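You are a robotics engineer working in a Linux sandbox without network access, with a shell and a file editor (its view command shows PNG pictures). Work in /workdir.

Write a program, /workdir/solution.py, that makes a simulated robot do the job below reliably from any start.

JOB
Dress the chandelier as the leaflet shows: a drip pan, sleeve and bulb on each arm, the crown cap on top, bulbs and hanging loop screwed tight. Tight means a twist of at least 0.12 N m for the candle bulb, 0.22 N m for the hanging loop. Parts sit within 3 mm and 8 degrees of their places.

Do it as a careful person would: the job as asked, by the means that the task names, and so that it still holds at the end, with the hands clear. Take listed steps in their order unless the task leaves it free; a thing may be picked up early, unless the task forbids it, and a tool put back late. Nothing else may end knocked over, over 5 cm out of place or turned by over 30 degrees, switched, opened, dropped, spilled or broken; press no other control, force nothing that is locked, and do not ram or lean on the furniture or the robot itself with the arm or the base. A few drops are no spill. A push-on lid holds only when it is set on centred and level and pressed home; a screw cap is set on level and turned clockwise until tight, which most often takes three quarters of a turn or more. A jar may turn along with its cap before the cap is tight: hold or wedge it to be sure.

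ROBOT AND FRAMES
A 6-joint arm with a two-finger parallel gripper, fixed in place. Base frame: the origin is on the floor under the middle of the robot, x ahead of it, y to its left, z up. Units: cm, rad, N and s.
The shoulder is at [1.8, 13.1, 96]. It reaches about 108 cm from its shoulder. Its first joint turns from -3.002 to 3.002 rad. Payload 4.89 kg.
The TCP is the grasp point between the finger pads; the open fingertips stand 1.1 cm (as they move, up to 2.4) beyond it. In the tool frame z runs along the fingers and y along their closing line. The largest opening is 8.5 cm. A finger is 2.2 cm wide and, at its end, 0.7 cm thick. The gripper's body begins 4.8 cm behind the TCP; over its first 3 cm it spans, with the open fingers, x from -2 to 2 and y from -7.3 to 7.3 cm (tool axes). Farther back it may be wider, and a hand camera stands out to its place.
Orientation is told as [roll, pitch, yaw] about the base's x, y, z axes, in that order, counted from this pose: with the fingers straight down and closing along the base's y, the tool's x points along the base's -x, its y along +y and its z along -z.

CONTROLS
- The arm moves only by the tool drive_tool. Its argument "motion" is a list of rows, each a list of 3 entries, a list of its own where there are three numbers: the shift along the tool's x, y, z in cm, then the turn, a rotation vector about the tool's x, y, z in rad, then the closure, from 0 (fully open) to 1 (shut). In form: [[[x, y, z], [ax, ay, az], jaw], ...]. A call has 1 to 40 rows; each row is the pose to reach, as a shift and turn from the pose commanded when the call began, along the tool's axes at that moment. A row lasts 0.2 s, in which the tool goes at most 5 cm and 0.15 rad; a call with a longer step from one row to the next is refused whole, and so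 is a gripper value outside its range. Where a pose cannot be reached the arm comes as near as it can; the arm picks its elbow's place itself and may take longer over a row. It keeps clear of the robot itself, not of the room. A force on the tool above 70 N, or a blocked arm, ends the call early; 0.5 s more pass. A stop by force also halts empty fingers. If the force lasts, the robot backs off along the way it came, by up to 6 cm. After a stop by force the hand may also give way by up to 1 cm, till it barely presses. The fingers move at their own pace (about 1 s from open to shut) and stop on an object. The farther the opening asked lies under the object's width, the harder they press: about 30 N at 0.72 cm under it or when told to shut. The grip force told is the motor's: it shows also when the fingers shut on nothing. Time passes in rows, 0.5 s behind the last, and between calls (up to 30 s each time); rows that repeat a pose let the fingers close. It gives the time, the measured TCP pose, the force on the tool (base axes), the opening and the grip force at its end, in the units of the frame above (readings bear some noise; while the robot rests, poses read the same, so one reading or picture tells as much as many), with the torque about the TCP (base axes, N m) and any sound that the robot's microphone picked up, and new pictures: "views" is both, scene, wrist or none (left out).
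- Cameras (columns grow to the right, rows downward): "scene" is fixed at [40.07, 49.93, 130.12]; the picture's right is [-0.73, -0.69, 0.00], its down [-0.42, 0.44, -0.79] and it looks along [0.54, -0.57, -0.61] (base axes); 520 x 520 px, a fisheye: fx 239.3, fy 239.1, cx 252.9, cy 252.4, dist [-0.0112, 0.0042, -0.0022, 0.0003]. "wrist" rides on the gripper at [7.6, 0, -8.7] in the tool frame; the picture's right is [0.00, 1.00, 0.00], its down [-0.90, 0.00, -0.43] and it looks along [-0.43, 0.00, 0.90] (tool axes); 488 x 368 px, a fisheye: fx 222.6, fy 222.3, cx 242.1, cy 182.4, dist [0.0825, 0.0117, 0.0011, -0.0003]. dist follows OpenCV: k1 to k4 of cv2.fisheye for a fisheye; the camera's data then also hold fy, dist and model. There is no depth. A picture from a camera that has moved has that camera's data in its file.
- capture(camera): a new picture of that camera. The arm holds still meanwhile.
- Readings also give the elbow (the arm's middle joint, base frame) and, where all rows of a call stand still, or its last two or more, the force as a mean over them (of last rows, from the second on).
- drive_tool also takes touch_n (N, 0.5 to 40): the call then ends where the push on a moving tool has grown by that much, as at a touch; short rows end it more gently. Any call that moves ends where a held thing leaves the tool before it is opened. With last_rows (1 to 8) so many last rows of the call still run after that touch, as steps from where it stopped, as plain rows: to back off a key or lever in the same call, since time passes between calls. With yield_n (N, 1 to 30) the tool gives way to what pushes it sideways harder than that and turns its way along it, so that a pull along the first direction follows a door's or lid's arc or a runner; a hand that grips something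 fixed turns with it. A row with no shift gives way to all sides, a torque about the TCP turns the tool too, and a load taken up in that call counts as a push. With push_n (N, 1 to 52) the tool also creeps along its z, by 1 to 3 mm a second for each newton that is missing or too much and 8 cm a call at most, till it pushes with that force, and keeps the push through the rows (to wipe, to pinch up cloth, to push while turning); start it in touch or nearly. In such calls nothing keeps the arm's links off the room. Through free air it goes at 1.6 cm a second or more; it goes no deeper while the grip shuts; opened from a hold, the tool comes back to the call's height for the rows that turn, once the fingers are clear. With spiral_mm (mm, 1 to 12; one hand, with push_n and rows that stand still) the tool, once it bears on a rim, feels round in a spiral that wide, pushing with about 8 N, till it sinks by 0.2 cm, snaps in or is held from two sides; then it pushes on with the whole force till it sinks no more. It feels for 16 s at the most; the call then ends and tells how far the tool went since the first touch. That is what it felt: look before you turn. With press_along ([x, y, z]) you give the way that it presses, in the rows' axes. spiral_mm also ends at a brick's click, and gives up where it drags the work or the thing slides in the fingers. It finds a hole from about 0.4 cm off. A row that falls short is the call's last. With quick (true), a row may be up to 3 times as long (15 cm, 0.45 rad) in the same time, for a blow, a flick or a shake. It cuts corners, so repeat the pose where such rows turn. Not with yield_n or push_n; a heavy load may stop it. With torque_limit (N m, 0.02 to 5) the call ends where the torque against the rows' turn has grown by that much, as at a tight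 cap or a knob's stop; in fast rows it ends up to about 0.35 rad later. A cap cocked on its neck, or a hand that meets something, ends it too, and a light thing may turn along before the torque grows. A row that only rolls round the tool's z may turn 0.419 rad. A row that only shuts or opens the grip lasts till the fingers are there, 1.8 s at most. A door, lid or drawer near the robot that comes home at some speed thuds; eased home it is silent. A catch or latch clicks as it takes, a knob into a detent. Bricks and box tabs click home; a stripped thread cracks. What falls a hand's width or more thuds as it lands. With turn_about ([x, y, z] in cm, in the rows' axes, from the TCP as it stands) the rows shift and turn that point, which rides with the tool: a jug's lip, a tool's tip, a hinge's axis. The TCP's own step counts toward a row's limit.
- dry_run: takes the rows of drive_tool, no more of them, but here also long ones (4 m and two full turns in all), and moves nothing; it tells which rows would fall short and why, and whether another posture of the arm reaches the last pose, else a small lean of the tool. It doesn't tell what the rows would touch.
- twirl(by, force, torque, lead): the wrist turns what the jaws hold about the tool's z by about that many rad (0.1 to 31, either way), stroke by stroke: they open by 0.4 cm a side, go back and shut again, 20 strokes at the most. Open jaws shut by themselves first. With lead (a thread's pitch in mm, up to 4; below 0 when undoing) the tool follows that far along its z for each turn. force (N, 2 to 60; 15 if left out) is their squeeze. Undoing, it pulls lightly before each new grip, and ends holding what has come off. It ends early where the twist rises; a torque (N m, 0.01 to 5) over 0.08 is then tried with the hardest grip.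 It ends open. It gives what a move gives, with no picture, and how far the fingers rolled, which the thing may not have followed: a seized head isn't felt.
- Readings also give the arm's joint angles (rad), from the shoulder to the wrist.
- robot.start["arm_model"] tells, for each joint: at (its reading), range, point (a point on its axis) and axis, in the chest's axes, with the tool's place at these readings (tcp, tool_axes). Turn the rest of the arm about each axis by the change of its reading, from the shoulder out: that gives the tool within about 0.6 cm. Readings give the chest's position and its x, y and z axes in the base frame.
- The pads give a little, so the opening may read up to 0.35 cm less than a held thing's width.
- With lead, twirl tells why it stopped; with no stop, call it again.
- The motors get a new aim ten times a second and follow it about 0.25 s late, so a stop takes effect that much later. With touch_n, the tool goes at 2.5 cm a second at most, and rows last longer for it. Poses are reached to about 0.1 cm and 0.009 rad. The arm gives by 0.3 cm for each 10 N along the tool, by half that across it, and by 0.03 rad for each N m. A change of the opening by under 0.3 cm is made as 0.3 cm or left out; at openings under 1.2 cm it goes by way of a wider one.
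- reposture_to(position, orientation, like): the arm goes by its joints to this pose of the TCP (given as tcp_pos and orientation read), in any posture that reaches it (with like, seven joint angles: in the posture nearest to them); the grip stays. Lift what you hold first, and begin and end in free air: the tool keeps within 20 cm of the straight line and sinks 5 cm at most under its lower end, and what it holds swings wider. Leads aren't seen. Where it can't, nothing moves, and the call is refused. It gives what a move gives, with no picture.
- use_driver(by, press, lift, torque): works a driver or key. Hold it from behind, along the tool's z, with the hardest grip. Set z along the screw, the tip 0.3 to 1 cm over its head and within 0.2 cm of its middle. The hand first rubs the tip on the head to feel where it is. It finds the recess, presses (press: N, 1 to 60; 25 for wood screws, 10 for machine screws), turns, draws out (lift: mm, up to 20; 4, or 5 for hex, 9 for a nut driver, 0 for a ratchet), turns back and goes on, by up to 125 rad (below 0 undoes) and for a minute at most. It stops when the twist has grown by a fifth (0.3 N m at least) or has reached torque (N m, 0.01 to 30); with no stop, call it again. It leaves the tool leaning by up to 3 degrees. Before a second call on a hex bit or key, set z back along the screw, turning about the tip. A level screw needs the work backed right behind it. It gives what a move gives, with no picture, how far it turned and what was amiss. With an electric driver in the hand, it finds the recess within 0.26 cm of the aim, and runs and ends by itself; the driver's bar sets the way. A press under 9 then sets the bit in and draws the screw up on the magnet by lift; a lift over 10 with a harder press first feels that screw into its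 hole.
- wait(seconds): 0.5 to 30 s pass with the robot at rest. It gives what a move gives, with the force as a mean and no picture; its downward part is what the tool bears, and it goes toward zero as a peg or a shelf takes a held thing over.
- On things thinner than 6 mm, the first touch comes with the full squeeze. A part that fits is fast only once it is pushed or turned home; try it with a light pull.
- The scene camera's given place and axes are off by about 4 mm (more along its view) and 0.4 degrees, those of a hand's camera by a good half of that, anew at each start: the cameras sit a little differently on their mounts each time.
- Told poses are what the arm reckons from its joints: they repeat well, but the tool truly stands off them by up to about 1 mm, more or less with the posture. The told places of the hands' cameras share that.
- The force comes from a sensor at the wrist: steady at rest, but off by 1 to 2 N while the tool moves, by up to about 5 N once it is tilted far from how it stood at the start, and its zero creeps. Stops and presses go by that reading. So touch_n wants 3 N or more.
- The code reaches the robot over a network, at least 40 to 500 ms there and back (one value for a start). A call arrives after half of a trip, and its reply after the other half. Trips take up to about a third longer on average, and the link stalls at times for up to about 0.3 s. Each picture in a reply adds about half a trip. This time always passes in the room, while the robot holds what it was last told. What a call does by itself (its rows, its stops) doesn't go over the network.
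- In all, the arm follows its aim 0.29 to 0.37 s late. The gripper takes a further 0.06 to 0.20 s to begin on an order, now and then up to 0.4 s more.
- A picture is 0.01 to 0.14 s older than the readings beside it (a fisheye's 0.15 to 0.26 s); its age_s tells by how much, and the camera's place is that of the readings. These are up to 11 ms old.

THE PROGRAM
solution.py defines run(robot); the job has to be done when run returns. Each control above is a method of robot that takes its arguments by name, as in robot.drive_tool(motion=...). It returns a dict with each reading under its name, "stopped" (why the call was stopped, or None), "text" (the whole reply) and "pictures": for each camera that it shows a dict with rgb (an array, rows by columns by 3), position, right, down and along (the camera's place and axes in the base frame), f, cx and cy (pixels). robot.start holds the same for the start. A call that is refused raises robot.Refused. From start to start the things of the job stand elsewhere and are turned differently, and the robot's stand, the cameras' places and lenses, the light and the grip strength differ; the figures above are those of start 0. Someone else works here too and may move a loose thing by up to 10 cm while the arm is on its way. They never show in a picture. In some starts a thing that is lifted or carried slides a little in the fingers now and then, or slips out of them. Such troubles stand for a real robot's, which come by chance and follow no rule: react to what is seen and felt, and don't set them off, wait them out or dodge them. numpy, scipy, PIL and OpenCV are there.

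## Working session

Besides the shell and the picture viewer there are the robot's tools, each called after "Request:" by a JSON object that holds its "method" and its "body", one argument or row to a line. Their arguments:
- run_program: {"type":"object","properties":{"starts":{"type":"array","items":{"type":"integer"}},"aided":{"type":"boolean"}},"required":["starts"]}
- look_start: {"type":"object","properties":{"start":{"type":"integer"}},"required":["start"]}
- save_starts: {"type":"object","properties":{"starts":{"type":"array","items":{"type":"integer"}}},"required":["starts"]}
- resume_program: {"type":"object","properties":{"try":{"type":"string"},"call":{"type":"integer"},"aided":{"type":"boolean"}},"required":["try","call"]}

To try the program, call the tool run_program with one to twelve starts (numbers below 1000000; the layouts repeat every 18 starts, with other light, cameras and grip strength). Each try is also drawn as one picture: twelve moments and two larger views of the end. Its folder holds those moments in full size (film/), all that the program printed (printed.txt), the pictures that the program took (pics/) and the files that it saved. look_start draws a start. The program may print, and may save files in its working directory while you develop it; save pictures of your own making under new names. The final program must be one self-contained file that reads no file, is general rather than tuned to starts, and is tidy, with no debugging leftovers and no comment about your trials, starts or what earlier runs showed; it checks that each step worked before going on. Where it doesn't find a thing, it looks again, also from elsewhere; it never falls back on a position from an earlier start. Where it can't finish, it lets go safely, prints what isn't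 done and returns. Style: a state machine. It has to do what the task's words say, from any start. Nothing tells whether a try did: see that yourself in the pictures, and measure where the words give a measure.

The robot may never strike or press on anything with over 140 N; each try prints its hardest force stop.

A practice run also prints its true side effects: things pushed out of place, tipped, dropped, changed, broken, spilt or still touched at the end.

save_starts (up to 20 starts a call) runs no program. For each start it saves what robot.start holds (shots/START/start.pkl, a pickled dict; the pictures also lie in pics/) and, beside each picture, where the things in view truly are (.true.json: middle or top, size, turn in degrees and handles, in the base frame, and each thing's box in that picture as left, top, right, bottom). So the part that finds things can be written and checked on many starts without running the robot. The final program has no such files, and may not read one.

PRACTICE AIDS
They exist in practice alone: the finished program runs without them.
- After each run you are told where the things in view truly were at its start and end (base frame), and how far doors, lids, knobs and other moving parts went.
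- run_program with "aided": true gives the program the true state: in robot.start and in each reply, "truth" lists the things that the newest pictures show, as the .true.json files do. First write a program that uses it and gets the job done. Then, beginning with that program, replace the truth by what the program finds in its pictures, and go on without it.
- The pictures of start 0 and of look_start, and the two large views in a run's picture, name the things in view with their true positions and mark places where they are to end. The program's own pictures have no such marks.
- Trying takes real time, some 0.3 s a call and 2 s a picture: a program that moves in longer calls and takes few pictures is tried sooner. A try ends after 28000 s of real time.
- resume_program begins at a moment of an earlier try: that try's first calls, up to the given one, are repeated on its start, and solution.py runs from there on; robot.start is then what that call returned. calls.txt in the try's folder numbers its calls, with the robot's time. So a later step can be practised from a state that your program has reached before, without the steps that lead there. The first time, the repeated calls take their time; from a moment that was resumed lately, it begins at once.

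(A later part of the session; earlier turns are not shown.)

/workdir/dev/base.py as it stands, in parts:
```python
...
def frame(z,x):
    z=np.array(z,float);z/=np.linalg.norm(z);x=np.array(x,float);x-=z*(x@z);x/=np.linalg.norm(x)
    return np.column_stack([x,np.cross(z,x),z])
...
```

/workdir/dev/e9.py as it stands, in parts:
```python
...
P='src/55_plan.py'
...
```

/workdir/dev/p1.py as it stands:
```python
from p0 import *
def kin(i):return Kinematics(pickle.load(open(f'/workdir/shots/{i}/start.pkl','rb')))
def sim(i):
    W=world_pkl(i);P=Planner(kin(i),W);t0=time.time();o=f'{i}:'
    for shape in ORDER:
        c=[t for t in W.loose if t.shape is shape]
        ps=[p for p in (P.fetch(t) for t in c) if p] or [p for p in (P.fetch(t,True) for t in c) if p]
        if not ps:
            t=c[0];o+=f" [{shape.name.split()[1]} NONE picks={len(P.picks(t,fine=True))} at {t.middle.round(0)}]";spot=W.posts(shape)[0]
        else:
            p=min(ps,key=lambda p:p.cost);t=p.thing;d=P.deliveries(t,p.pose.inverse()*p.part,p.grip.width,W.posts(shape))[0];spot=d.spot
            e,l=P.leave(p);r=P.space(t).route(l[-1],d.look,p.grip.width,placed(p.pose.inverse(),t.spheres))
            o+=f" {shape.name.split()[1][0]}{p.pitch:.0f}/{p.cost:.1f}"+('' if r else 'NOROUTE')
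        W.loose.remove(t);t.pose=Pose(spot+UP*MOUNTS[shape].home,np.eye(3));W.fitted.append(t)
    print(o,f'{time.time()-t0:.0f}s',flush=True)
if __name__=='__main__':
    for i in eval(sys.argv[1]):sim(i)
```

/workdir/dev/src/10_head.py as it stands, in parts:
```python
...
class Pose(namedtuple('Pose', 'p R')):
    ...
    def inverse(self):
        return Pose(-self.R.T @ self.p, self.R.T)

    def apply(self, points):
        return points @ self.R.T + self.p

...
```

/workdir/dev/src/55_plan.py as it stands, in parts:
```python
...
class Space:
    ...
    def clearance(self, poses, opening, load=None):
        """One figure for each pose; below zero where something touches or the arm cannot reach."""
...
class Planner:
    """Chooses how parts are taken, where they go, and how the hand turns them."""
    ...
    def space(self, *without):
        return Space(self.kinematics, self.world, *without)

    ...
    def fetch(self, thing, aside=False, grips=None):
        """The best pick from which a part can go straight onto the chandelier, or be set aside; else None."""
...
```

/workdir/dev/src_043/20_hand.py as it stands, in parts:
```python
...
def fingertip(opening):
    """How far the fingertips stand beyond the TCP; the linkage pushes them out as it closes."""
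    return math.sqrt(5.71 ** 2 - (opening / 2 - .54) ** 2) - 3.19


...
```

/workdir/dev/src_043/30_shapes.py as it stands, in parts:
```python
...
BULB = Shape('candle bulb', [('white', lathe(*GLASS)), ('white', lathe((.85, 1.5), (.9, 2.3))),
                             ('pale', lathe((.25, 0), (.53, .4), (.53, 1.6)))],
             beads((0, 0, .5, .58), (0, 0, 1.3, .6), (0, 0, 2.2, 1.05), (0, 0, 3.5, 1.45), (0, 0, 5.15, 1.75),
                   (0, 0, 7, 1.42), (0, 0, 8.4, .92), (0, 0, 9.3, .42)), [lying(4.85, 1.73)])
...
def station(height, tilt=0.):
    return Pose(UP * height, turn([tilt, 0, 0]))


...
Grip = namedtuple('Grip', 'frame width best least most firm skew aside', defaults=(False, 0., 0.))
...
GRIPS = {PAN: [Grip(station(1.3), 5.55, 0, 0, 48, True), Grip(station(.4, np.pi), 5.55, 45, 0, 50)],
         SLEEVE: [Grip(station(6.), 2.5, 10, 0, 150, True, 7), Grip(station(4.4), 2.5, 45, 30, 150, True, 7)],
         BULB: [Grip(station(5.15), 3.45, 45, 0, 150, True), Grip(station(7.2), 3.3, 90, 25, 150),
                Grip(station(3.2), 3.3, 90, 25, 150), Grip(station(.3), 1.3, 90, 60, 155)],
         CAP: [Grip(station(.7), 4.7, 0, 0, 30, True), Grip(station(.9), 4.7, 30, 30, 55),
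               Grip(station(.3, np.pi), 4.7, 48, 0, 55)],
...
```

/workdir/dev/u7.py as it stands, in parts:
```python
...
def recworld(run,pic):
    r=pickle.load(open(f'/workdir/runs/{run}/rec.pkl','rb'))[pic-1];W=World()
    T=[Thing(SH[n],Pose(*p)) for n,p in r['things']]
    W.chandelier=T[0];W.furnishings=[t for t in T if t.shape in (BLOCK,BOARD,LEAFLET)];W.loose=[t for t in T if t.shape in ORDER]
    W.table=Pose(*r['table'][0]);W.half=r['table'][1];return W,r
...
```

```bash
cd /workdir/runs; for s in 14 140; do echo "------ $s"; grep -v "^   #.* n[0-9]* \[" 046_start$s/log.txt | cut -c1-230; done
```

```text
------ 14
== survey call 0 clock 0  fitted 0 
   seat [0.03 0.2  0.01] [-0.9  -1.47  0.48] chandelier [ 86.49 -19.92  74.  ] loose 14 pics 22 awkward [('candle bulb', array([ 77.71, -15.59,  75.73])), ('candle bulb', array([ 76.45, -26.03,  75.73])), ('candle sleeve', array([
   cpu 46
== choose call 50 clock 171.1  fitted 0 
   cpu 7
== approach call 50 clock 171.1 candle bulb fitted 0 
   pick aside=True cost 5.7 h 0.3 w 1.3 pitch 61 open 2.4 at [ 77.71 -15.59  75.73]
   near pic23 candle bulb match 0.79 seen 0.73 at [ 77.75 -15.62  75.73] moved [ 0.06 -0.03  0.  ] [0.  0.  0.2] T[77.7, -15.6, 75.7] 130.0 90 d=[-0.05  0.02 -0.03]
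   #57 n39 touch_ [ 77.11 -18.86  79.98] e [-0.03  0.01 -0.02] [-2  2  4] F [1.8 3.5 2.2] T [-0.27  0.38 -0.31] w 2.43 0.1 
   #58 n35 touch_ [ 79.29 -19.12  77.48] e [ 0.02 -0.03 -0.04] [-1 -2 -2] F [1.8 2.5 2.4] T [-0.15  0.35 -0.21] w 2.43 0.1 
   cpu 5
== grip call 58 clock 244.8 candle bulb fitted 0 
   near pic24 candle bulb match 0.10 seen 0.31 at [ 77.6  -15.94  75.73] moved [0.32 0.15 0.  ] [-0.  -0.   7.8] T[69.5, -12.3, 75.7] -138.0 90 d=[-8.1   3.64 -0.03]
!! MISHAP grip Mishap('the fingers missed the candle bulb')
== recover call 61 clock 249.5 candle bulb fitted 0 
   #62 n18 touch_ [ 74.04 -18.49  83.52] e [ 0.01 -0.04 -0.  ] [-1  7  0] F [1.8 2.8 2.3] T [-0.22  0.37 -0.23] w 0.51 0.1 
== survey call 62 clock 254.1 candle bulb fitted 0 
   seat [0.03 0.2  0.01] [-0.9  -1.47  0.48] chandelier [ 86.49 -19.92  74.  ] loose 14 pics 52 awkward [('candle bulb', array([ 76.45, -26.04,  75.73])), ('candle sleeve', array([ 92.33, -18.95,  78.45]))]
   cpu 46
== choose call 126 clock 469.5 candle bulb fitted 0 
== approach call 126 clock 469.5 candle bulb fitted 0 
   pick aside=True cost 4.4 h 7.2 w 3.3 pitch 40 open 5.1 at [ 76.45 -26.04  75.73]
   near pic53 candle bulb match 0.92 seen 1.00 at [ 76.51 -26.01  75.73] moved [0.07 0.05 0.  ] [ 0.  -0.   0.1] T[76.5, -26.1, 75.7] 138.0 90 d=[-0.01 -0.09 -0.03]
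   #131 n26 touch_ [ 73.53 -29.25  76.55] e [-0.03  0.02 -0.04] [ 3  3 -2] F [ 1.  -0.2  2.8] T [-0.11  0.28  0.12] w 5.11 0.1 
== grip call 131 clock 523.2 candle bulb fitted 0 
   near pic54 candle bulb match 0.93 seen 1.00 at [ 76.54 -26.02  75.73] moved [ 0.04 -0.02  0.  ] [-0.   0.  -0.1] T[76.5, -26.1, 75.7] 138.0 90 d=[-0.04 -0.08 -0.03]
   #135 n28 touch_ [ 67.34 -36.05  84.84] e [ 0.03  0.02 -0.02] [ 3  3 -2] F [0.8 0.2 1.8] T [-0.08  0.21  0.06] w 2.72 17.3 
== carry call 135 clock 534.0 candle bulb fitted 0 
== set_down call 140 clock 566.5 candle bulb fitted 0 
   #141 n14 touch_ [69.25 28.75 77.38] e [-0.14 -0.02 -0.23] [-3  0  3] F [2.2 4.1 3. ] T [-0.23  0.5  -0.44] w 2.72 16.8 
   #142 n14 touch_ [69.23 28.75 76.61] e [-0.16 -0.02  0.3 ] [-4 -6  2] F [2.1 3.7 3.4] T [-0.15  0.53 -0.41] w 2.72 16.9 row 12: the force on the tool changed by as much a
   #144 n14 touch_ [69.19 28.74 82.54] e [-0.2  -0.03 -0.07] [-4 -6  2] F [2.3 3.8 1.9] T [-0.22  0.39 -0.41] w 4.88 0.0 
   near pic55 candle bulb match 0.88 seen 1.00 at [73.66 27.86 75.75] moved [0.12 0.15 0.  ] [0.  0.  1.3] T[73.7, 27.9, 75.7] 79.0 90 d=[ 0.04  0.04 -0.05]
== choose call 145 clock 579.3 candle bulb fitted 0 
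   cpu 6
== approach call 145 clock 579.3 candle sleeve fitted 0 
   pick aside=True cost 6.9 h 6.0 w 2.5 pitch -2 open 3.2 at [ 92.33 -18.95  78.45]
   near pic56 candle sleeve match 0.94 seen 1.00 at [ 92.4  -19.03  78.29] moved [ 0.1  -0.11 -0.16] [-0.5 -0.4 -0. ] T[92.4, -19.0, 78.3] -27.0 0 d=[-0.    0.03  0.01]
   #153 n39 touch_ [ 94.76 -20.42  85.06] e [-0.04  0.   -0.06] [ 5 -2  0] F [ 0.6  1.2 -0.6] T [-0.18  0.07  0.01] w 3.19 0.0 
   #154 n39 touch_ [ 93.04 -20.32  83.07] e [-0.07 -0.03  0.  ] [-2 -2  0] F [-0.1 -0.1 -0.5] T [ 0.   -0.02  0.03] w 3.19 0.1 
   #155 n10 touch_ [ 92.85 -19.59  82.29] e [-0.01 -0.01 -0.03] [ 1 -4 -5] F [-0.1 -0.4 -0.2] T [0.05 0.   0.01] w 3.19 0.0 
   cpu 4
== grip call 155 clock 644.1 candle sleeve fitted 0 
   near pic57 candle sleeve match 0.91 seen 0.55 at [ 92.34 -18.98  78.27] moved [-0.06  0.05 -0.02] [-0.1 -0.1 -0. ] T[92.4, -19.0, 78.3] -27.0 0 d=[ 0.06 -0.02  0.03]
   #157 n2 touch_ [ 92.75 -19.51  82.33] e [-0.04  0.    0.04] [1 6 5] F [-0.5 -0.9 -0.7] T [ 0.11 -0.06  0.01] w 3.19 0.0 
   #159 n17 touch_ [ 98.06 -18.35  86.4 ] e [-0.    0.03 -0.04] [-4  8  7] F [ 0.3  0.5 -0.6] T [-0.07  0.03  0.01] w 2.39 17.2 
== carry call 159 clock 652.6 candle sleeve fitted 0 
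== set_down call 162 clock 669.2 candle sleeve fitted 0 
   #163 n14 touch_ [74.4  21.66 82.84] e [0.05 0.09 0.14] [ 4 -1  1] F [-0.1 -0.9 -0.2] T [ 0.14 -0.03  0.  ] w 2.39 16.8 
   #164 n14 touch_ [74.46 21.64 81.55] e [0.11 0.07 0.15] [ 4 -1  1] F [-0.3 -0.6 -0.2] T [ 0.09 -0.04  0.03] w 2.39 17.7 
   #166 n12 touch_ [74.56 21.56 86.56] e [0.06 0.04 0.17] [ 4 -1  1] F [-0.1 -0.5 -1. ] T [ 0.08 -0.02 -0.02] w 4.12 0.1 
   near pic58 candle sleeve match 0.90 seen 1.00 at [73.69 22.09 77.63] moved [-0.17  0.18 -0.  ] [-0. -0. -0.] T[73.8, 22.0, 77.5] 5.0 0 d=[ 0.11 -0.09 -0.13]
== choose call 167 clock 682.2 candle sleeve fitted 0 
== finish call 167 clock 682.2 drip pan fitted 0 
------ 140
== survey call 0 clock 0  fitted 0 
   seat [-0.    0.16 -0.1 ] [-2.35 -0.43 -2.52] chandelier [ 86.58 -19.96  74.  ] loose 14 pics 8 awkward [('candle bulb', array([ 76.55, -26.05,  75.73])), ('candle bulb', array([ 77.81, -15.66,  75.73])), ('candle sleeve', array
   cpu 34
== choose call 19 clock 54.5  fitted 0 
== approach call 19 clock 54.5 candle bulb fitted 0 
   pick aside=True cost 4.5 h 7.2 w 3.3 pitch 40 open 5.1 at [ 76.55 -26.05  75.73]
   near pic9 candle bulb match 0.94 seen 1.00 at [ 76.58 -26.11  75.73] moved [ 0.05 -0.05  0.  ] [-0.   0.  -0.1] T[76.5, -26.1, 75.7] 138.0 90 d=[-0.08  0.01 -0.03]
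   #25 n26 touch_ [ 73.65 -29.45  76.6 ] e [ 0.03 -0.06  0.01] [ 0 -6 -2] F [ 0.   1.9 -2. ] T [-0.11 -0.04 -0.16] w 5.12 0.1 
== grip call 25 clock 109.2 candle bulb fitted 0 
   near pic10 candle bulb match 0.93 seen 1.00 at [ 76.6  -26.11  75.73] moved [ 0.02 -0.   -0.  ] [-0.   0.  -0.1] T[76.5, -26.1, 75.7] 138.0 90 d=[-0.1   0.01 -0.03]
!! MISHAP grip Mishap('the fingers missed the candle bulb')
== recover call 28 clock 112.7 candle bulb fitted 0 
   #29 n20 touch_ [ 68.98 -34.42  82.4 ] e [0.   0.04 0.  ] [-8 -3 -2] F [ 0.1  2.  -2.7] T [-0.04 -0.07 -0.17] w 2.52 0.0 
== survey call 29 clock 117.5 candle bulb fitted 0 
   seat [-0.    0.16 -0.1 ] [-2.35 -0.43 -2.52] chandelier [ 86.58 -19.96  74.  ] loose 14 pics 17 awkward [('candle bulb', array([ 76.56, -26.16,  75.73])), ('candle bulb', array([ 77.8 , -15.66,  75.73])), ('candle sleeve', arra
   cpu 29
== choose call 46 clock 159.5 candle bulb fitted 0 
   cpu 6
== approach call 46 clock 159.5 candle bulb fitted 0 
   pick aside=True cost 5.7 h 0.3 w 1.3 pitch 61 open 2.4 at [ 77.8  -15.66  75.73]
   near pic18 candle bulb match 0.81 seen 0.72 at [ 77.84 -15.63  75.73] moved [0.03 0.   0.  ] [ 0.   0.  -0.2] T[77.7, -15.6, 75.7] 130.0 90 d=[-0.14  0.03 -0.03]
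   #52 n39 touch_ [ 76.92 -18.82  80.32] e [-0.04  0.02  0.04] [ 4  0 -4] F [-0.5  0.5 -1. ] T [-0.14 -0.07 -0.03] w 2.37 0.0 
   #53 n36 touch_ [ 79.31 -19.05  77.6 ] e [-0.04  0.05  0.08] [ 1 -4 -2] F [-0.5  0.1 -0.5] T [-0.08 -0.06 -0.01] w 2.37 0.1 
   cpu 5
== grip call 53 clock 229.3 candle bulb fitted 0 
   near pic19 candle bulb match 0.60 seen 0.31 at [ 77.96 -15.41  75.73] moved [-0.14  0.01  0.  ] [-0.  -0.  -3.9] T[77.7, -15.6, 75.7] 130.0 90 d=[-0.26 -0.19 -0.03]
   #55 n9 touch_ [ 79.22 -18.96  77.5 ] e [-0.01  0.01 -0.02] [5 4 4] F [-0.2  0.1 -0.4] T [-0.1   0.   -0.03] w 2.37 0.1 
   #57 n18 touch_ [ 74.78 -18.05  83.35] e [ 0.07 -0.02 -0.03] [3 4 3] F [-0.4  0.4 -1.4] T [-0.13 -0.08 -0.05] w 1.17 17.7 
== carry call 57 clock 239.6 candle bulb fitted 0 
== set_down call 59 clock 250.8 candle bulb fitted 0 
   #60 n14 touch_ [77.17 25.84 78.52] e [ 0.1  -0.04 -0.02] [ 1 -4  0] F [-0.2  1.3 -2. ] T [-0.13 -0.09 -0.11] w 1.17 17.5 
   #61 n14 touch_ [77.15 25.85 77.46] e [ 0.08 -0.03  0.22] [ 1 -3 -2] F [ 0.1  1.2 -2. ] T [-0.14 -0.02 -0.09] w 1.17 17.0 row 14: the force on the tool changed by as much a
   #63 n18 touch_ [72.53 23.34 83.46] e [ 0.06 -0.03 -0.02] [ 1 -4 -1] F [-0.1  1.3 -1.7] T [-0.11 -0.06 -0.11] w 2.96 0.0 
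   near pic20 candle bulb match 0.86 seen 1.00 at [73.82 27.87 75.75] moved [-0.11  0.05  0.  ] [-0.   0.  -0.7] T[73.8, 27.9, 75.7] 75.0 90 d=[-0.02  0.03 -0.05]
== choose call 64 clock 264.1 candle bulb fitted 0 
   cpu 6
== approach call 64 clock 264.1 candle sleeve fitted 0 
   pick aside=True cost 7.7 h 6.0 w 2.5 pitch -4 open 3.2 at [ 92.39 -19.01  78.4 ]
   near pic21 candle sleeve match 0.94 seen 1.00 at [ 92.43 -19.    78.26] moved [ 0.04 -0.01 -0.14] [-0.2  0.  -0. ] T[92.4, -19.0, 78.3] -27.0 0 d=[-0.03  0.    0.04]
   #72 n39 touch_ [ 94.29 -20.29  84.4 ] e [-0.04 -0.   -0.07] [-5  3 -1] F [ 0.7 -0.7  0.7] T [ 0.15  0.07 -0.05] w 3.25 0.0 
   #73 n39 touch_ [ 92.84 -19.68  82.74] e [-0.08  0.    0.02] [-2 -2 -6] F [ 0.2 -0.7  0. ] T [ 0.11  0.05 -0.03] w 3.25 0.0 
   #74 n8 touch_ [ 92.74 -19.27  82.15] e [-0.04  0.08  0.04] [-3 -2 -4] F [ 0.4 -0.2  0.1] T [ 0.05  0.07 -0.01] w 3.25 0.1 
   cpu 4
== grip call 74 clock 325.2 candle sleeve fitted 0 
   near pic22 candle sleeve match 0.91 seen 0.51 at [ 92.47 -19.    78.24] moved [ 0.04  0.01 -0.01] [ 0.1 -0.  -0. ] T[92.4, -19.0, 78.3] -27.0 0 d=[-0.07 -0.    0.06]
   #76 n3 touch_ [ 92.8  -19.42  82.02] e [-0.01 -0.07 -0.08] [-4 -2 -4] F [ 0.3  0.  -0.5] T [ 0.    0.06 -0.04] w 3.25 0.2 
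   #78 n15 touch_ [ 97.89 -17.15  85.73] e [ 0.01 -0.05 -0.05] [-2  3 -4] F [ 0.1 -0.2 -0.1] T [0.   0.03 0.01] w 2.39 17.4 
== carry call 78 clock 332.8 candle sleeve fitted 0 
== set_down call 81 clock 351.4 candle sleeve fitted 0 
   #82 n14 touch_ [74.   21.2  82.51] e [-0.09 -0.11  0.09] [ 6 -1  7] F [ 0.3 -0.3  0.2] T [ 0.03  0.07 -0.03] w 2.39 17.0 
   #83 n14 touch_ [74.   21.2  81.27] e [-0.09 -0.11  0.15] [ 6 -1  7] F [0.3 0.3 1.5] T [-0.03  0.06  0.  ] w 2.39 17.0 
   #85 n13 touch_ [74.08 20.92 86.14] e [-0.18 -0.11  0.03] [ 6 -1  7] F [ 0.4  0.1 -0.6] T [-0.01  0.07 -0.03] w 4.11 0.1 
   near pic23 candle sleeve match 0.86 seen 1.00 at [73.61 21.96 77.64] moved [-0.13  0.27 -0.  ] [-0. -0.  0.] T[73.6, 21.9, 77.5] -31.0 0 d=[-0.01 -0.06 -0.14]
== choose call 86 clock 363.8 candle sleeve fitted 0 
== approach call 86 clock 363.8 candle bulb fitted 0 
   pick aside=True cost 4.8 h 0.3 w 1.3 pitch 93 open 2.4 at [ 76.56 -26.16  75.73]
   near pic24 candle bulb match 0.80 seen 0.74 at [ 76.64 -26.18  75.73] moved [ 0.12 -0.03 -0.  ] [ 0.  -0.  -0.5] T[76.5, -26.2, 75.7] 139.0 90 d=[-0.14 -0.02 -0.03]
   #92 n19 touch_ [ 78.97 -21.91  77.4 ] e [0.06 0.04 0.01] [2 2 1] F [ 0.  -0.6  0.6] T [0.08 0.05 0.05] w 2.44 0.1 
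== grip call 92 clock 388.6 candle bulb fitted 0 
   near pic25 candle bulb match 0.47 seen 0.35 at [ 76.69 -26.1   75.73] moved [0.02 0.1  0.  ] [ 0.  -0.   0.4] T[76.5, -26.2, 75.7] 139.0 90 d=[-0.19 -0.1  -0.03]
   #95 n13 touch_ [ 77.94 -21.77  82.75] e [-0.   -0.04  0.04] [-2 -3  0] F [-0.7 -0.7  0.3] T [ 0.08 -0.05  0.08] w 1.12 19.2 
== carry call 95 clock 395.1 candle bulb fitted 0 
== set_down call 98 clock 416.8 candle bulb fitted 0 
   #99 n14 touch_ [ 78.27 -66.39  78.11] e [ 0.01  0.08 -0.27] [ 7 -1  3] F [-0.6 -1.   1.3] T [ 0.22 -0.13  0.05] w 1.12 18.7 
   #100 n14 touch_ [ 78.3  -66.4   76.98] e [ 0.04  0.07 -0.1 ] [4 1 3] F [ 0.9 -1.   4.5] T [0.1  0.06 0.04] w 1.17 18.4 
   #102 n19 touch_ [ 78.05 -62.19  83.56] e [ 0.02 -0.   -0.27] [4 1 3] F [-0.2 -1.2  1.4] T [ 0.26 -0.09 -0.01] w 2.91 0.1 
   near pic26 candle bulb match 0.78 seen 1.00 at [ 73.81 -68.08  75.75] moved [-0.02 -0.07  0.  ] [-0.   0.  -1.8] T[73.6, -68.2, 75.7] 97.0 90 d=[-0.21 -0.12 -0.05]
== choose call 103 clock 430.3 candle bulb fitted 0 
== finish call 103 clock 430.3 drip pan fitted 0 
```

```bash
cd /workdir/runs; for s in 32 104; do echo "------ $s"; grep -v "^   #" 046_start$s/log.txt | cut -c1-230 | head -42; done
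```

```text
------ 32
== survey call 0 clock 0  fitted 0 
   seat [ 0.01 -0.26  0.47] [ 2.73 -0.42 -0.67] chandelier [ 86.47 -19.91  74.  ] loose 14 pics 8 awkward [('candle bulb', array([ 77.72, -15.6 ,  75.73])), ('candle bulb', array([ 76.47, -25.99,  75.73])), ('candle sleeve', array
   cpu 33
== choose call 17 clock 41.9  fitted 0 
   cpu 7
== approach call 17 clock 41.9 candle bulb fitted 0 
   pick aside=True cost 5.7 h 0.3 w 1.3 pitch 62 open 2.4 at [ 77.72 -15.6   75.73]
   near pic9 candle bulb match 0.86 seen 0.71 at [ 77.61 -15.59  75.73] moved [-0.09 -0.01  0.  ] [ 0.  0. -0.] T[77.7, -15.6, 75.7] 130.0 90 d=[ 0.09 -0.01 -0.03]
   cpu 5
== grip call 24 clock 114.6 candle bulb fitted 0 
   near pic10 candle bulb match 0.50 seen 0.32 at [ 77.73 -15.4   75.73] moved [-0.17 -0.04  0.  ] [-0.  -0.  -4.4] T[77.7, -15.6, 75.7] 130.0 90 d=[-0.03 -0.2  -0.03]
== carry call 28 clock 123.8 candle bulb fitted 0 
== set_down call 30 clock 135.1 candle bulb fitted 0 
   near pic11 candle bulb match 0.83 seen 0.41 at [73.19 26.87 75.75] moved [-0.35 -0.38 -0.  ] [ 0.  -0.   7.7] T[73.3, 26.9, 75.7] -97.0 90 d=[ 0.11  0.03 -0.05]
== choose call 35 clock 147.8 candle bulb fitted 0 
== approach call 35 clock 147.8 candle bulb fitted 0 
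   pick aside=True cost 4.5 h 7.2 w 3.3 pitch 40 open 5.1 at [ 76.47 -25.99  75.73]
   near pic12 candle bulb match 0.18 seen 0.92 at [ 77.16 -26.    75.73] moved [-0.23  0.67  0.  ] [-0.  -0.  13.5] T[78.4, -17.0, 75.7] -159.0 90 d=[ 1.24  9.   -0.03]
== study call 41 clock 175.3 candle bulb fitted 0 
!! MISHAP study Mishap('the candle bulb cannot be made out')
== recover call 51 clock 205.7 candle bulb fitted 0 
== survey call 52 clock 209.0 candle bulb fitted 0 
   seat [ 0.01 -0.26  0.47] [ 2.73 -0.42 -0.67] chandelier [ 86.47 -19.91  74.  ] loose 14 pics 23 awkward [('candle bulb', array([ 78.34, -16.93,  75.73])), ('candle sleeve', array([ 92.29, -18.96,  78.4 ]))]
   cpu 26
== choose call 68 clock 242.7 candle bulb fitted 0 
== approach call 68 clock 242.7 candle bulb fitted 0 
   pick aside=True cost 4.2 h 7.2 w 3.3 pitch 86 open 4.0 at [ 78.34 -16.93  75.73]
   near pic24 candle bulb match 0.82 seen 1.00 at [ 78.48 -17.05  75.73] moved [ 0.12 -0.11  0.  ] [-0.  -0.   0.2] T[78.4, -17.0, 75.7] -159.0 90 d=[-0.08  0.05 -0.03]
   cpu 4
== grip call 75 clock 309.0 candle bulb fitted 0 
   near pic25 candle bulb match 0.66 seen 0.99 at [ 78.46 -17.11  75.73] moved [-0.02 -0.06  0.  ] [-0.  -0.   0.1] T[78.4, -17.0, 75.7] -159.0 90 d=[-0.06  0.11 -0.03]
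== carry call 79 clock 317.8 candle bulb fitted 0 
== set_down call 83 clock 335.7 candle bulb fitted 0 
   near pic26 candle bulb match 0.83 seen 1.00 at [ 79.56 -68.    75.75] moved [-0.17  0.08  0.  ] [-0.   0.  -0.4] T[79.7, -67.9, 75.7] 101.0 90 d=[ 0.14  0.1  -0.05]
== choose call 88 clock 347.9 candle bulb fitted 0 
   cpu 5
== approach call 88 clock 347.9 candle sleeve fitted 0 
   pick aside=True cost 6.8 h 6.0 w 2.5 pitch -2 open 3.2 at [ 92.29 -18.96  78.4 ]
   near pic27 candle sleeve match 0.94 seen 1.00 at [ 92.37 -19.07  78.32] moved [ 0.08 -0.11 -0.08] [-0.   0.1  0. ] T[92.4, -19.0, 78.3] -27.0 0 d=[ 0.03  0.07 -0.02]
   cpu 3
== grip call 95 clock 386.9 candle sleeve fitted 0 
   near pic28 candle sleeve match 0.92 seen 0.42 at [ 92.38 -19.05  78.31] moved [ 0.01  0.01 -0.01] [-0. -0.  0.] T[92.4, -19.0, 78.3] -27.0 0 d=[ 0.02  0.05 -0.01]
------ 104
== survey call 0 clock 0  fitted 0 
   seat [ 0.03 -0.06  0.38] [ 1.92 -0.41  0.47] chandelier [ 86.61 -19.97  74.  ] loose 14 pics 8 awkward [('candle bulb', array([ 76.6 , -26.06,  75.73])), ('candle bulb', array([ 77.87, -15.65,  75.73])), ('candle sleeve', array
   cpu 31
== choose call 16 clock 37.4  fitted 0 
== approach call 16 clock 37.4 candle bulb fitted 0 
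   pick aside=True cost 4.4 h 7.2 w 3.3 pitch 39 open 5.1 at [ 76.6  -26.06  75.73]
   near pic9 candle bulb match 0.94 seen 1.00 at [ 76.6  -26.04  75.73] moved [0.03 0.02 0.  ] [-0.   0.  -0.3] T[76.5, -26.1, 75.7] 138.0 90 d=[-0.1  -0.06 -0.03]
== grip call 22 clock 92.2 candle bulb fitted 0 
   near pic10 candle bulb match 0.94 seen 1.00 at [ 76.63 -26.04  75.73] moved [ 0.02 -0.    0.  ] [-0.  0.  0.] T[76.5, -26.1, 75.7] 138.0 90 d=[-0.13 -0.06 -0.03]
== carry call 26 clock 102.6 candle bulb fitted 0 
!! MISHAP carry Mishap('stopped in row 29: the held thing left the tool; the commanded pose is now the measured one')
== recover call 28 clock 112.4 candle bulb fitted 0 
== survey call 28 clock 112.4 candle bulb fitted 0 
   seat [ 0.03 -0.06  0.38] [ 1.92 -0.41  0.47] chandelier [ 86.61 -19.97  74.  ] loose 14 pics 17 awkward [('candle bulb', array([ 76.21, -17.2 ,  75.73])), ('candle bulb', array([ 78.13, -23.17,  75.73])), ('candle sleeve', arra
   cpu 31
== choose call 45 clock 159.2 candle bulb fitted 0 
== approach call 45 clock 159.2 candle bulb fitted 0 
   pick aside=True cost 2.7 h 5.15 w 3.45 pitch 81 open 4.6 at [ 76.21 -17.2   75.73]
   near pic18 candle bulb match 0.87 seen 0.98 at [ 76.17 -17.17  75.73] moved [-0.01  0.05  0.  ] [-0.  -0.   0.4] T[76.1, -17.2, 75.7] -132.0 90 d=[-0.07 -0.03 -0.03]
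== grip call 51 clock 212.9 candle bulb fitted 0 
   near pic19 candle bulb match 0.70 seen 0.90 at [ 76.17 -17.19  75.73] moved [-0.01 -0.03  0.  ] [ 0.   0.  -0.1] T[76.1, -17.2, 75.7] -132.0 90 d=[-0.07 -0.01 -0.03]
== carry call 54 clock 219.3 candle bulb fitted 0 
== set_down call 58 clock 237.3 candle bulb fitted 0 
   near pic20 candle bulb match 0.81 seen 1.00 at [74.65 26.94 75.75] moved [ 0.86 -0.71  0.  ] [ 0.  -0.  -1.9] T[74.5, 26.9, 75.7] -53.0 90 d=[-0.15 -0.04 -0.05]
== choose call 63 clock 250.0 candle bulb fitted 0 
== approach call 63 clock 250.0 candle bulb fitted 0 
   pick aside=True cost 4.4 h 5.15 w 3.45 pitch 71 open 4.2 at [ 78.13 -23.17  75.73]
   near pic21 candle bulb match 0.85 seen 1.00 at [ 78.16 -23.2   75.73] moved [ 0.06 -0.03  0.  ] [-0.   0.  -0.2] T[78.0, -23.2, 75.7] -54.0 91 d=[-0.16  0.   -0.03]
   cpu 3
== grip call 70 clock 286.7 candle bulb fitted 0 
   near pic22 candle bulb match 0.74 seen 0.90 at [ 78.13 -23.17  75.73] moved [-0.02  0.02  0.  ] [ 0.  -0.  -0.1] T[78.0, -23.2, 75.7] -54.0 91 d=[-0.13 -0.03 -0.03]
== carry call 73 clock 293.1 candle bulb fitted 0 
== set_down call 76 clock 311.5 candle bulb fitted 0 
   near pic23 candle bulb match 0.84 seen 1.00 at [ 76.77 -68.35  75.75] moved [0.04 0.22 0.  ] [-0.   0.   1.2] T[76.7, -68.3, 75.7] -112.0 90 d=[-0.07  0.05 -0.05]
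== choose call 81 clock 324.1 candle bulb fitted 0 
   cpu 6
== approach call 81 clock 324.1 candle sleeve fitted 0 
   pick aside=True cost 7.4 h 6.0 w 2.5 pitch -1 open 3.2 at [ 92.5  -19.03  78.39]
   near pic24 candle sleeve match 0.94 seen 1.00 at [ 92.47 -19.06  78.28] moved [-0.03 -0.05 -0.11] [-0.3 -0.1 -0. ] T[92.4, -19.0, 78.3] -27.0 0 d=[-0.07  0.06  0.02]
   cpu 3
== grip call 88 clock 368.7 candle sleeve fitted 0 
   near pic25 candle sleeve match 0.92 seen 0.48 at [ 92.47 -19.03  78.25] moved [-0.01  0.02 -0.02] [-0.1  0.  -0. ] T[92.4, -19.0, 78.3] -27.0 0 d=[-0.07  0.03  0.05]
```

```bash
cd /workdir/dev; cat > u8.py <<'E'
from u7 import *
for run,pic,at in (('046_start140',9,(76.5,-26.1,75.7)),('046_start140',9,(77.7,-15.6,75.7)),('046_start32',24,(78.4,-17,75.7))):
    W,r=recworld(run,pic);K=kin(14);P=Planner(K,W)
    t=min(W.loose,key=lambda t:np.linalg.norm(t.middle-at))
    for g in GRIPS[BULB]+[Grip(station(h),3.3,90,25,150) for h in (4.2,6.,6.6)]:
        t0=time.time();p=P.fetch(t,True,[g])
        if p:
            part=p.pose.inverse()*t.pose;tip=fingertip(g.width);hs=[(t.pose.inverse().apply(p.pose.apply(np.array([x,0,z]))))[[2]][0] for x in (-1.1,1.1) for z in (tip,)]
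        print(at,g.frame.p[2],p and (round(p.cost,1),round(p.pitch),p.opening,round(float(P.space(t).clearance(p.pose,p.opening)),2),np.round(hs,1)),f'{time.time()-t0:.0f}s')
E
python3 u8.py
```

```text
(76.5, -26.1, 75.7) 5.15 None 2s
(76.5, -26.1, 75.7) 7.2 (np.float64(4.4), 40, 5.1, 0.77, array([8. , 6.6])) 1s
(76.5, -26.1, 75.7) 3.2 None 2s
(76.5, -26.1, 75.7) 0.3 (np.float64(4.9), 70, 2.0, 0.8, array([ 0.8, -1.3])) 1s
(76.5, -26.1, 75.7) 4.2 None 2s
(76.5, -26.1, 75.7) 6.0 (np.float64(9.2), 33, 5.1, 0.07, array([6.7, 5.5])) 2s
(76.5, -26.1, 75.7) 6.6 (np.float64(5.8), 39, 5.1, 0.47, array([7.5, 6.1])) 2s
(77.7, -15.6, 75.7) 5.15 (np.float64(10.4), 75, 4.15, -0.03, array([5.4, 3.2])) 3s
(77.7, -15.6, 75.7) 7.2 None 2s
(77.7, -15.6, 75.7) 3.2 (np.float64(10.1), 66, 4.0, 0.11, array([3.4, 1.4])) 2s
(77.7, -15.6, 75.7) 0.3 (np.float64(5.7), 61, 2.4000000000000004, 0.54, array([ 1., -1.])) 2s
(77.7, -15.6, 75.7) 4.2 (np.float64(7.1), 71, 4.0, 0.28, array([4.5, 2.5])) 2s
(77.7, -15.6, 75.7) 6.0 (np.float64(10.7), 90, 4.0, -0.01, array([6.9, 4.7])) 2s
(77.7, -15.6, 75.7) 6.6 (np.float64(11.7), 90, 4.0, -0.02, array([6.9, 4.7])) 2s
(78.4, -17, 75.7) 5.15 (np.float64(5.6), 90, 4.15, 0.34, array([6.2, 4. ])) 2s
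(78.4, -17, 75.7) 7.2 (np.float64(4.2), 86, 4.0, 0.81, array([8.4, 6.2])) 1s
(78.4, -17, 75.7) 3.2 (np.float64(7.3), 90, 4.0, 0.24, array([5. , 2.8])) 2s
(78.4, -17, 75.7) 0.3 None 2s
(78.4, -17, 75.7) 4.2 (np.float64(5.7), 90, 4.0, 0.43, array([5.4, 3.2])) 2s
(78.4, -17, 75.7) 6.0 (np.float64(5.5), 90, 4.0, 0.48, array([7.1, 4.9])) 3s
(78.4, -17, 75.7) 6.6 (np.float64(5.1), 86, 4.0, 0.8, array([8.3, 6.1])) 2s
```

```bash
cd /workdir/dev; ls; wc -l src/*
```

```text
a1.py
base.py
build.sh
bundle.py
c1.py
cam.py
cross.pkl
drops.py
e1.py
e10.py
e11.py
e12.py
e13.py
e14.py
e15.py
e16.py
e17.py
e2.py
e3.py
e4.py
e5.py
e6.py
e7.py
e8.py
e9.py
e_survey.py
ed.py
f1.py
f2.py
f3.py
f4.py
f5.py
f6.py
f7.py
g1.py
g2.py
g3.py
g4.py
g5.py
g6.py
h1.py
h2.py
inhand.py
k1.py
k2.py
k3.py
k4.py
k5.py
kin.py
lib.py
lint.py
m.png
m2.png
mis.py
mock0.py
mont.py
n1.py
o1.txt
o2.txt
odd.py
p0.py
p1.py
p2.py
p3.py
p4.py
p5.py
p6.py
p7.py
par.sh
patch.py
patch2.py
patch3.py
patch4.py
patch5.py
patch6.py
pics.py
probe.py
q1.py
q10.py
q11.py
q12.py
q2.py
q3.py
q4.py
q5.py
q6.py
q7.py
q8.py
q9.py
r1.py
r2.py
r3.py
r4.py
r5.py
r6.py
r7.py
r8.py
rec.py
s1.py
s1.txt
s2.py
s2.txt
sc.py
sc2.py
sheet.py
sheet_scene0.png
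sheet_scene1.png
sheet_wrist0.png
sheet_wrist1.png
shots.py
slips.py
solution_033.py
solution_035.py
solution_037.py
solution_042.py
src
src_021
src_025
src_027
src_028
src_029
src_031
src_033
src_035
src_037
src_042
src_043
st1.py
survey_prog.py
synth.py
t.py
t1.py
t2.py
t3.py
t4.py
t5.py
t6.py
t7.py
tidy1.py
tm.py
truth.py
u1.py
u2.py
u3.py
u4.py
u5.py
u6.py
u7.py
u8.py
v1.py
w.sh
x1.txt
x2.txt
y1.txt
y2.txt
   183 src/10_head.py
    40 src/20_hand.py
   155 src/30_shapes.py
   225 src/40_view.py
   254 src/50_world.py
   436 src/55_plan.py
    85 src/60_arm.py
   458 src/70_job.py
  1836 total
```

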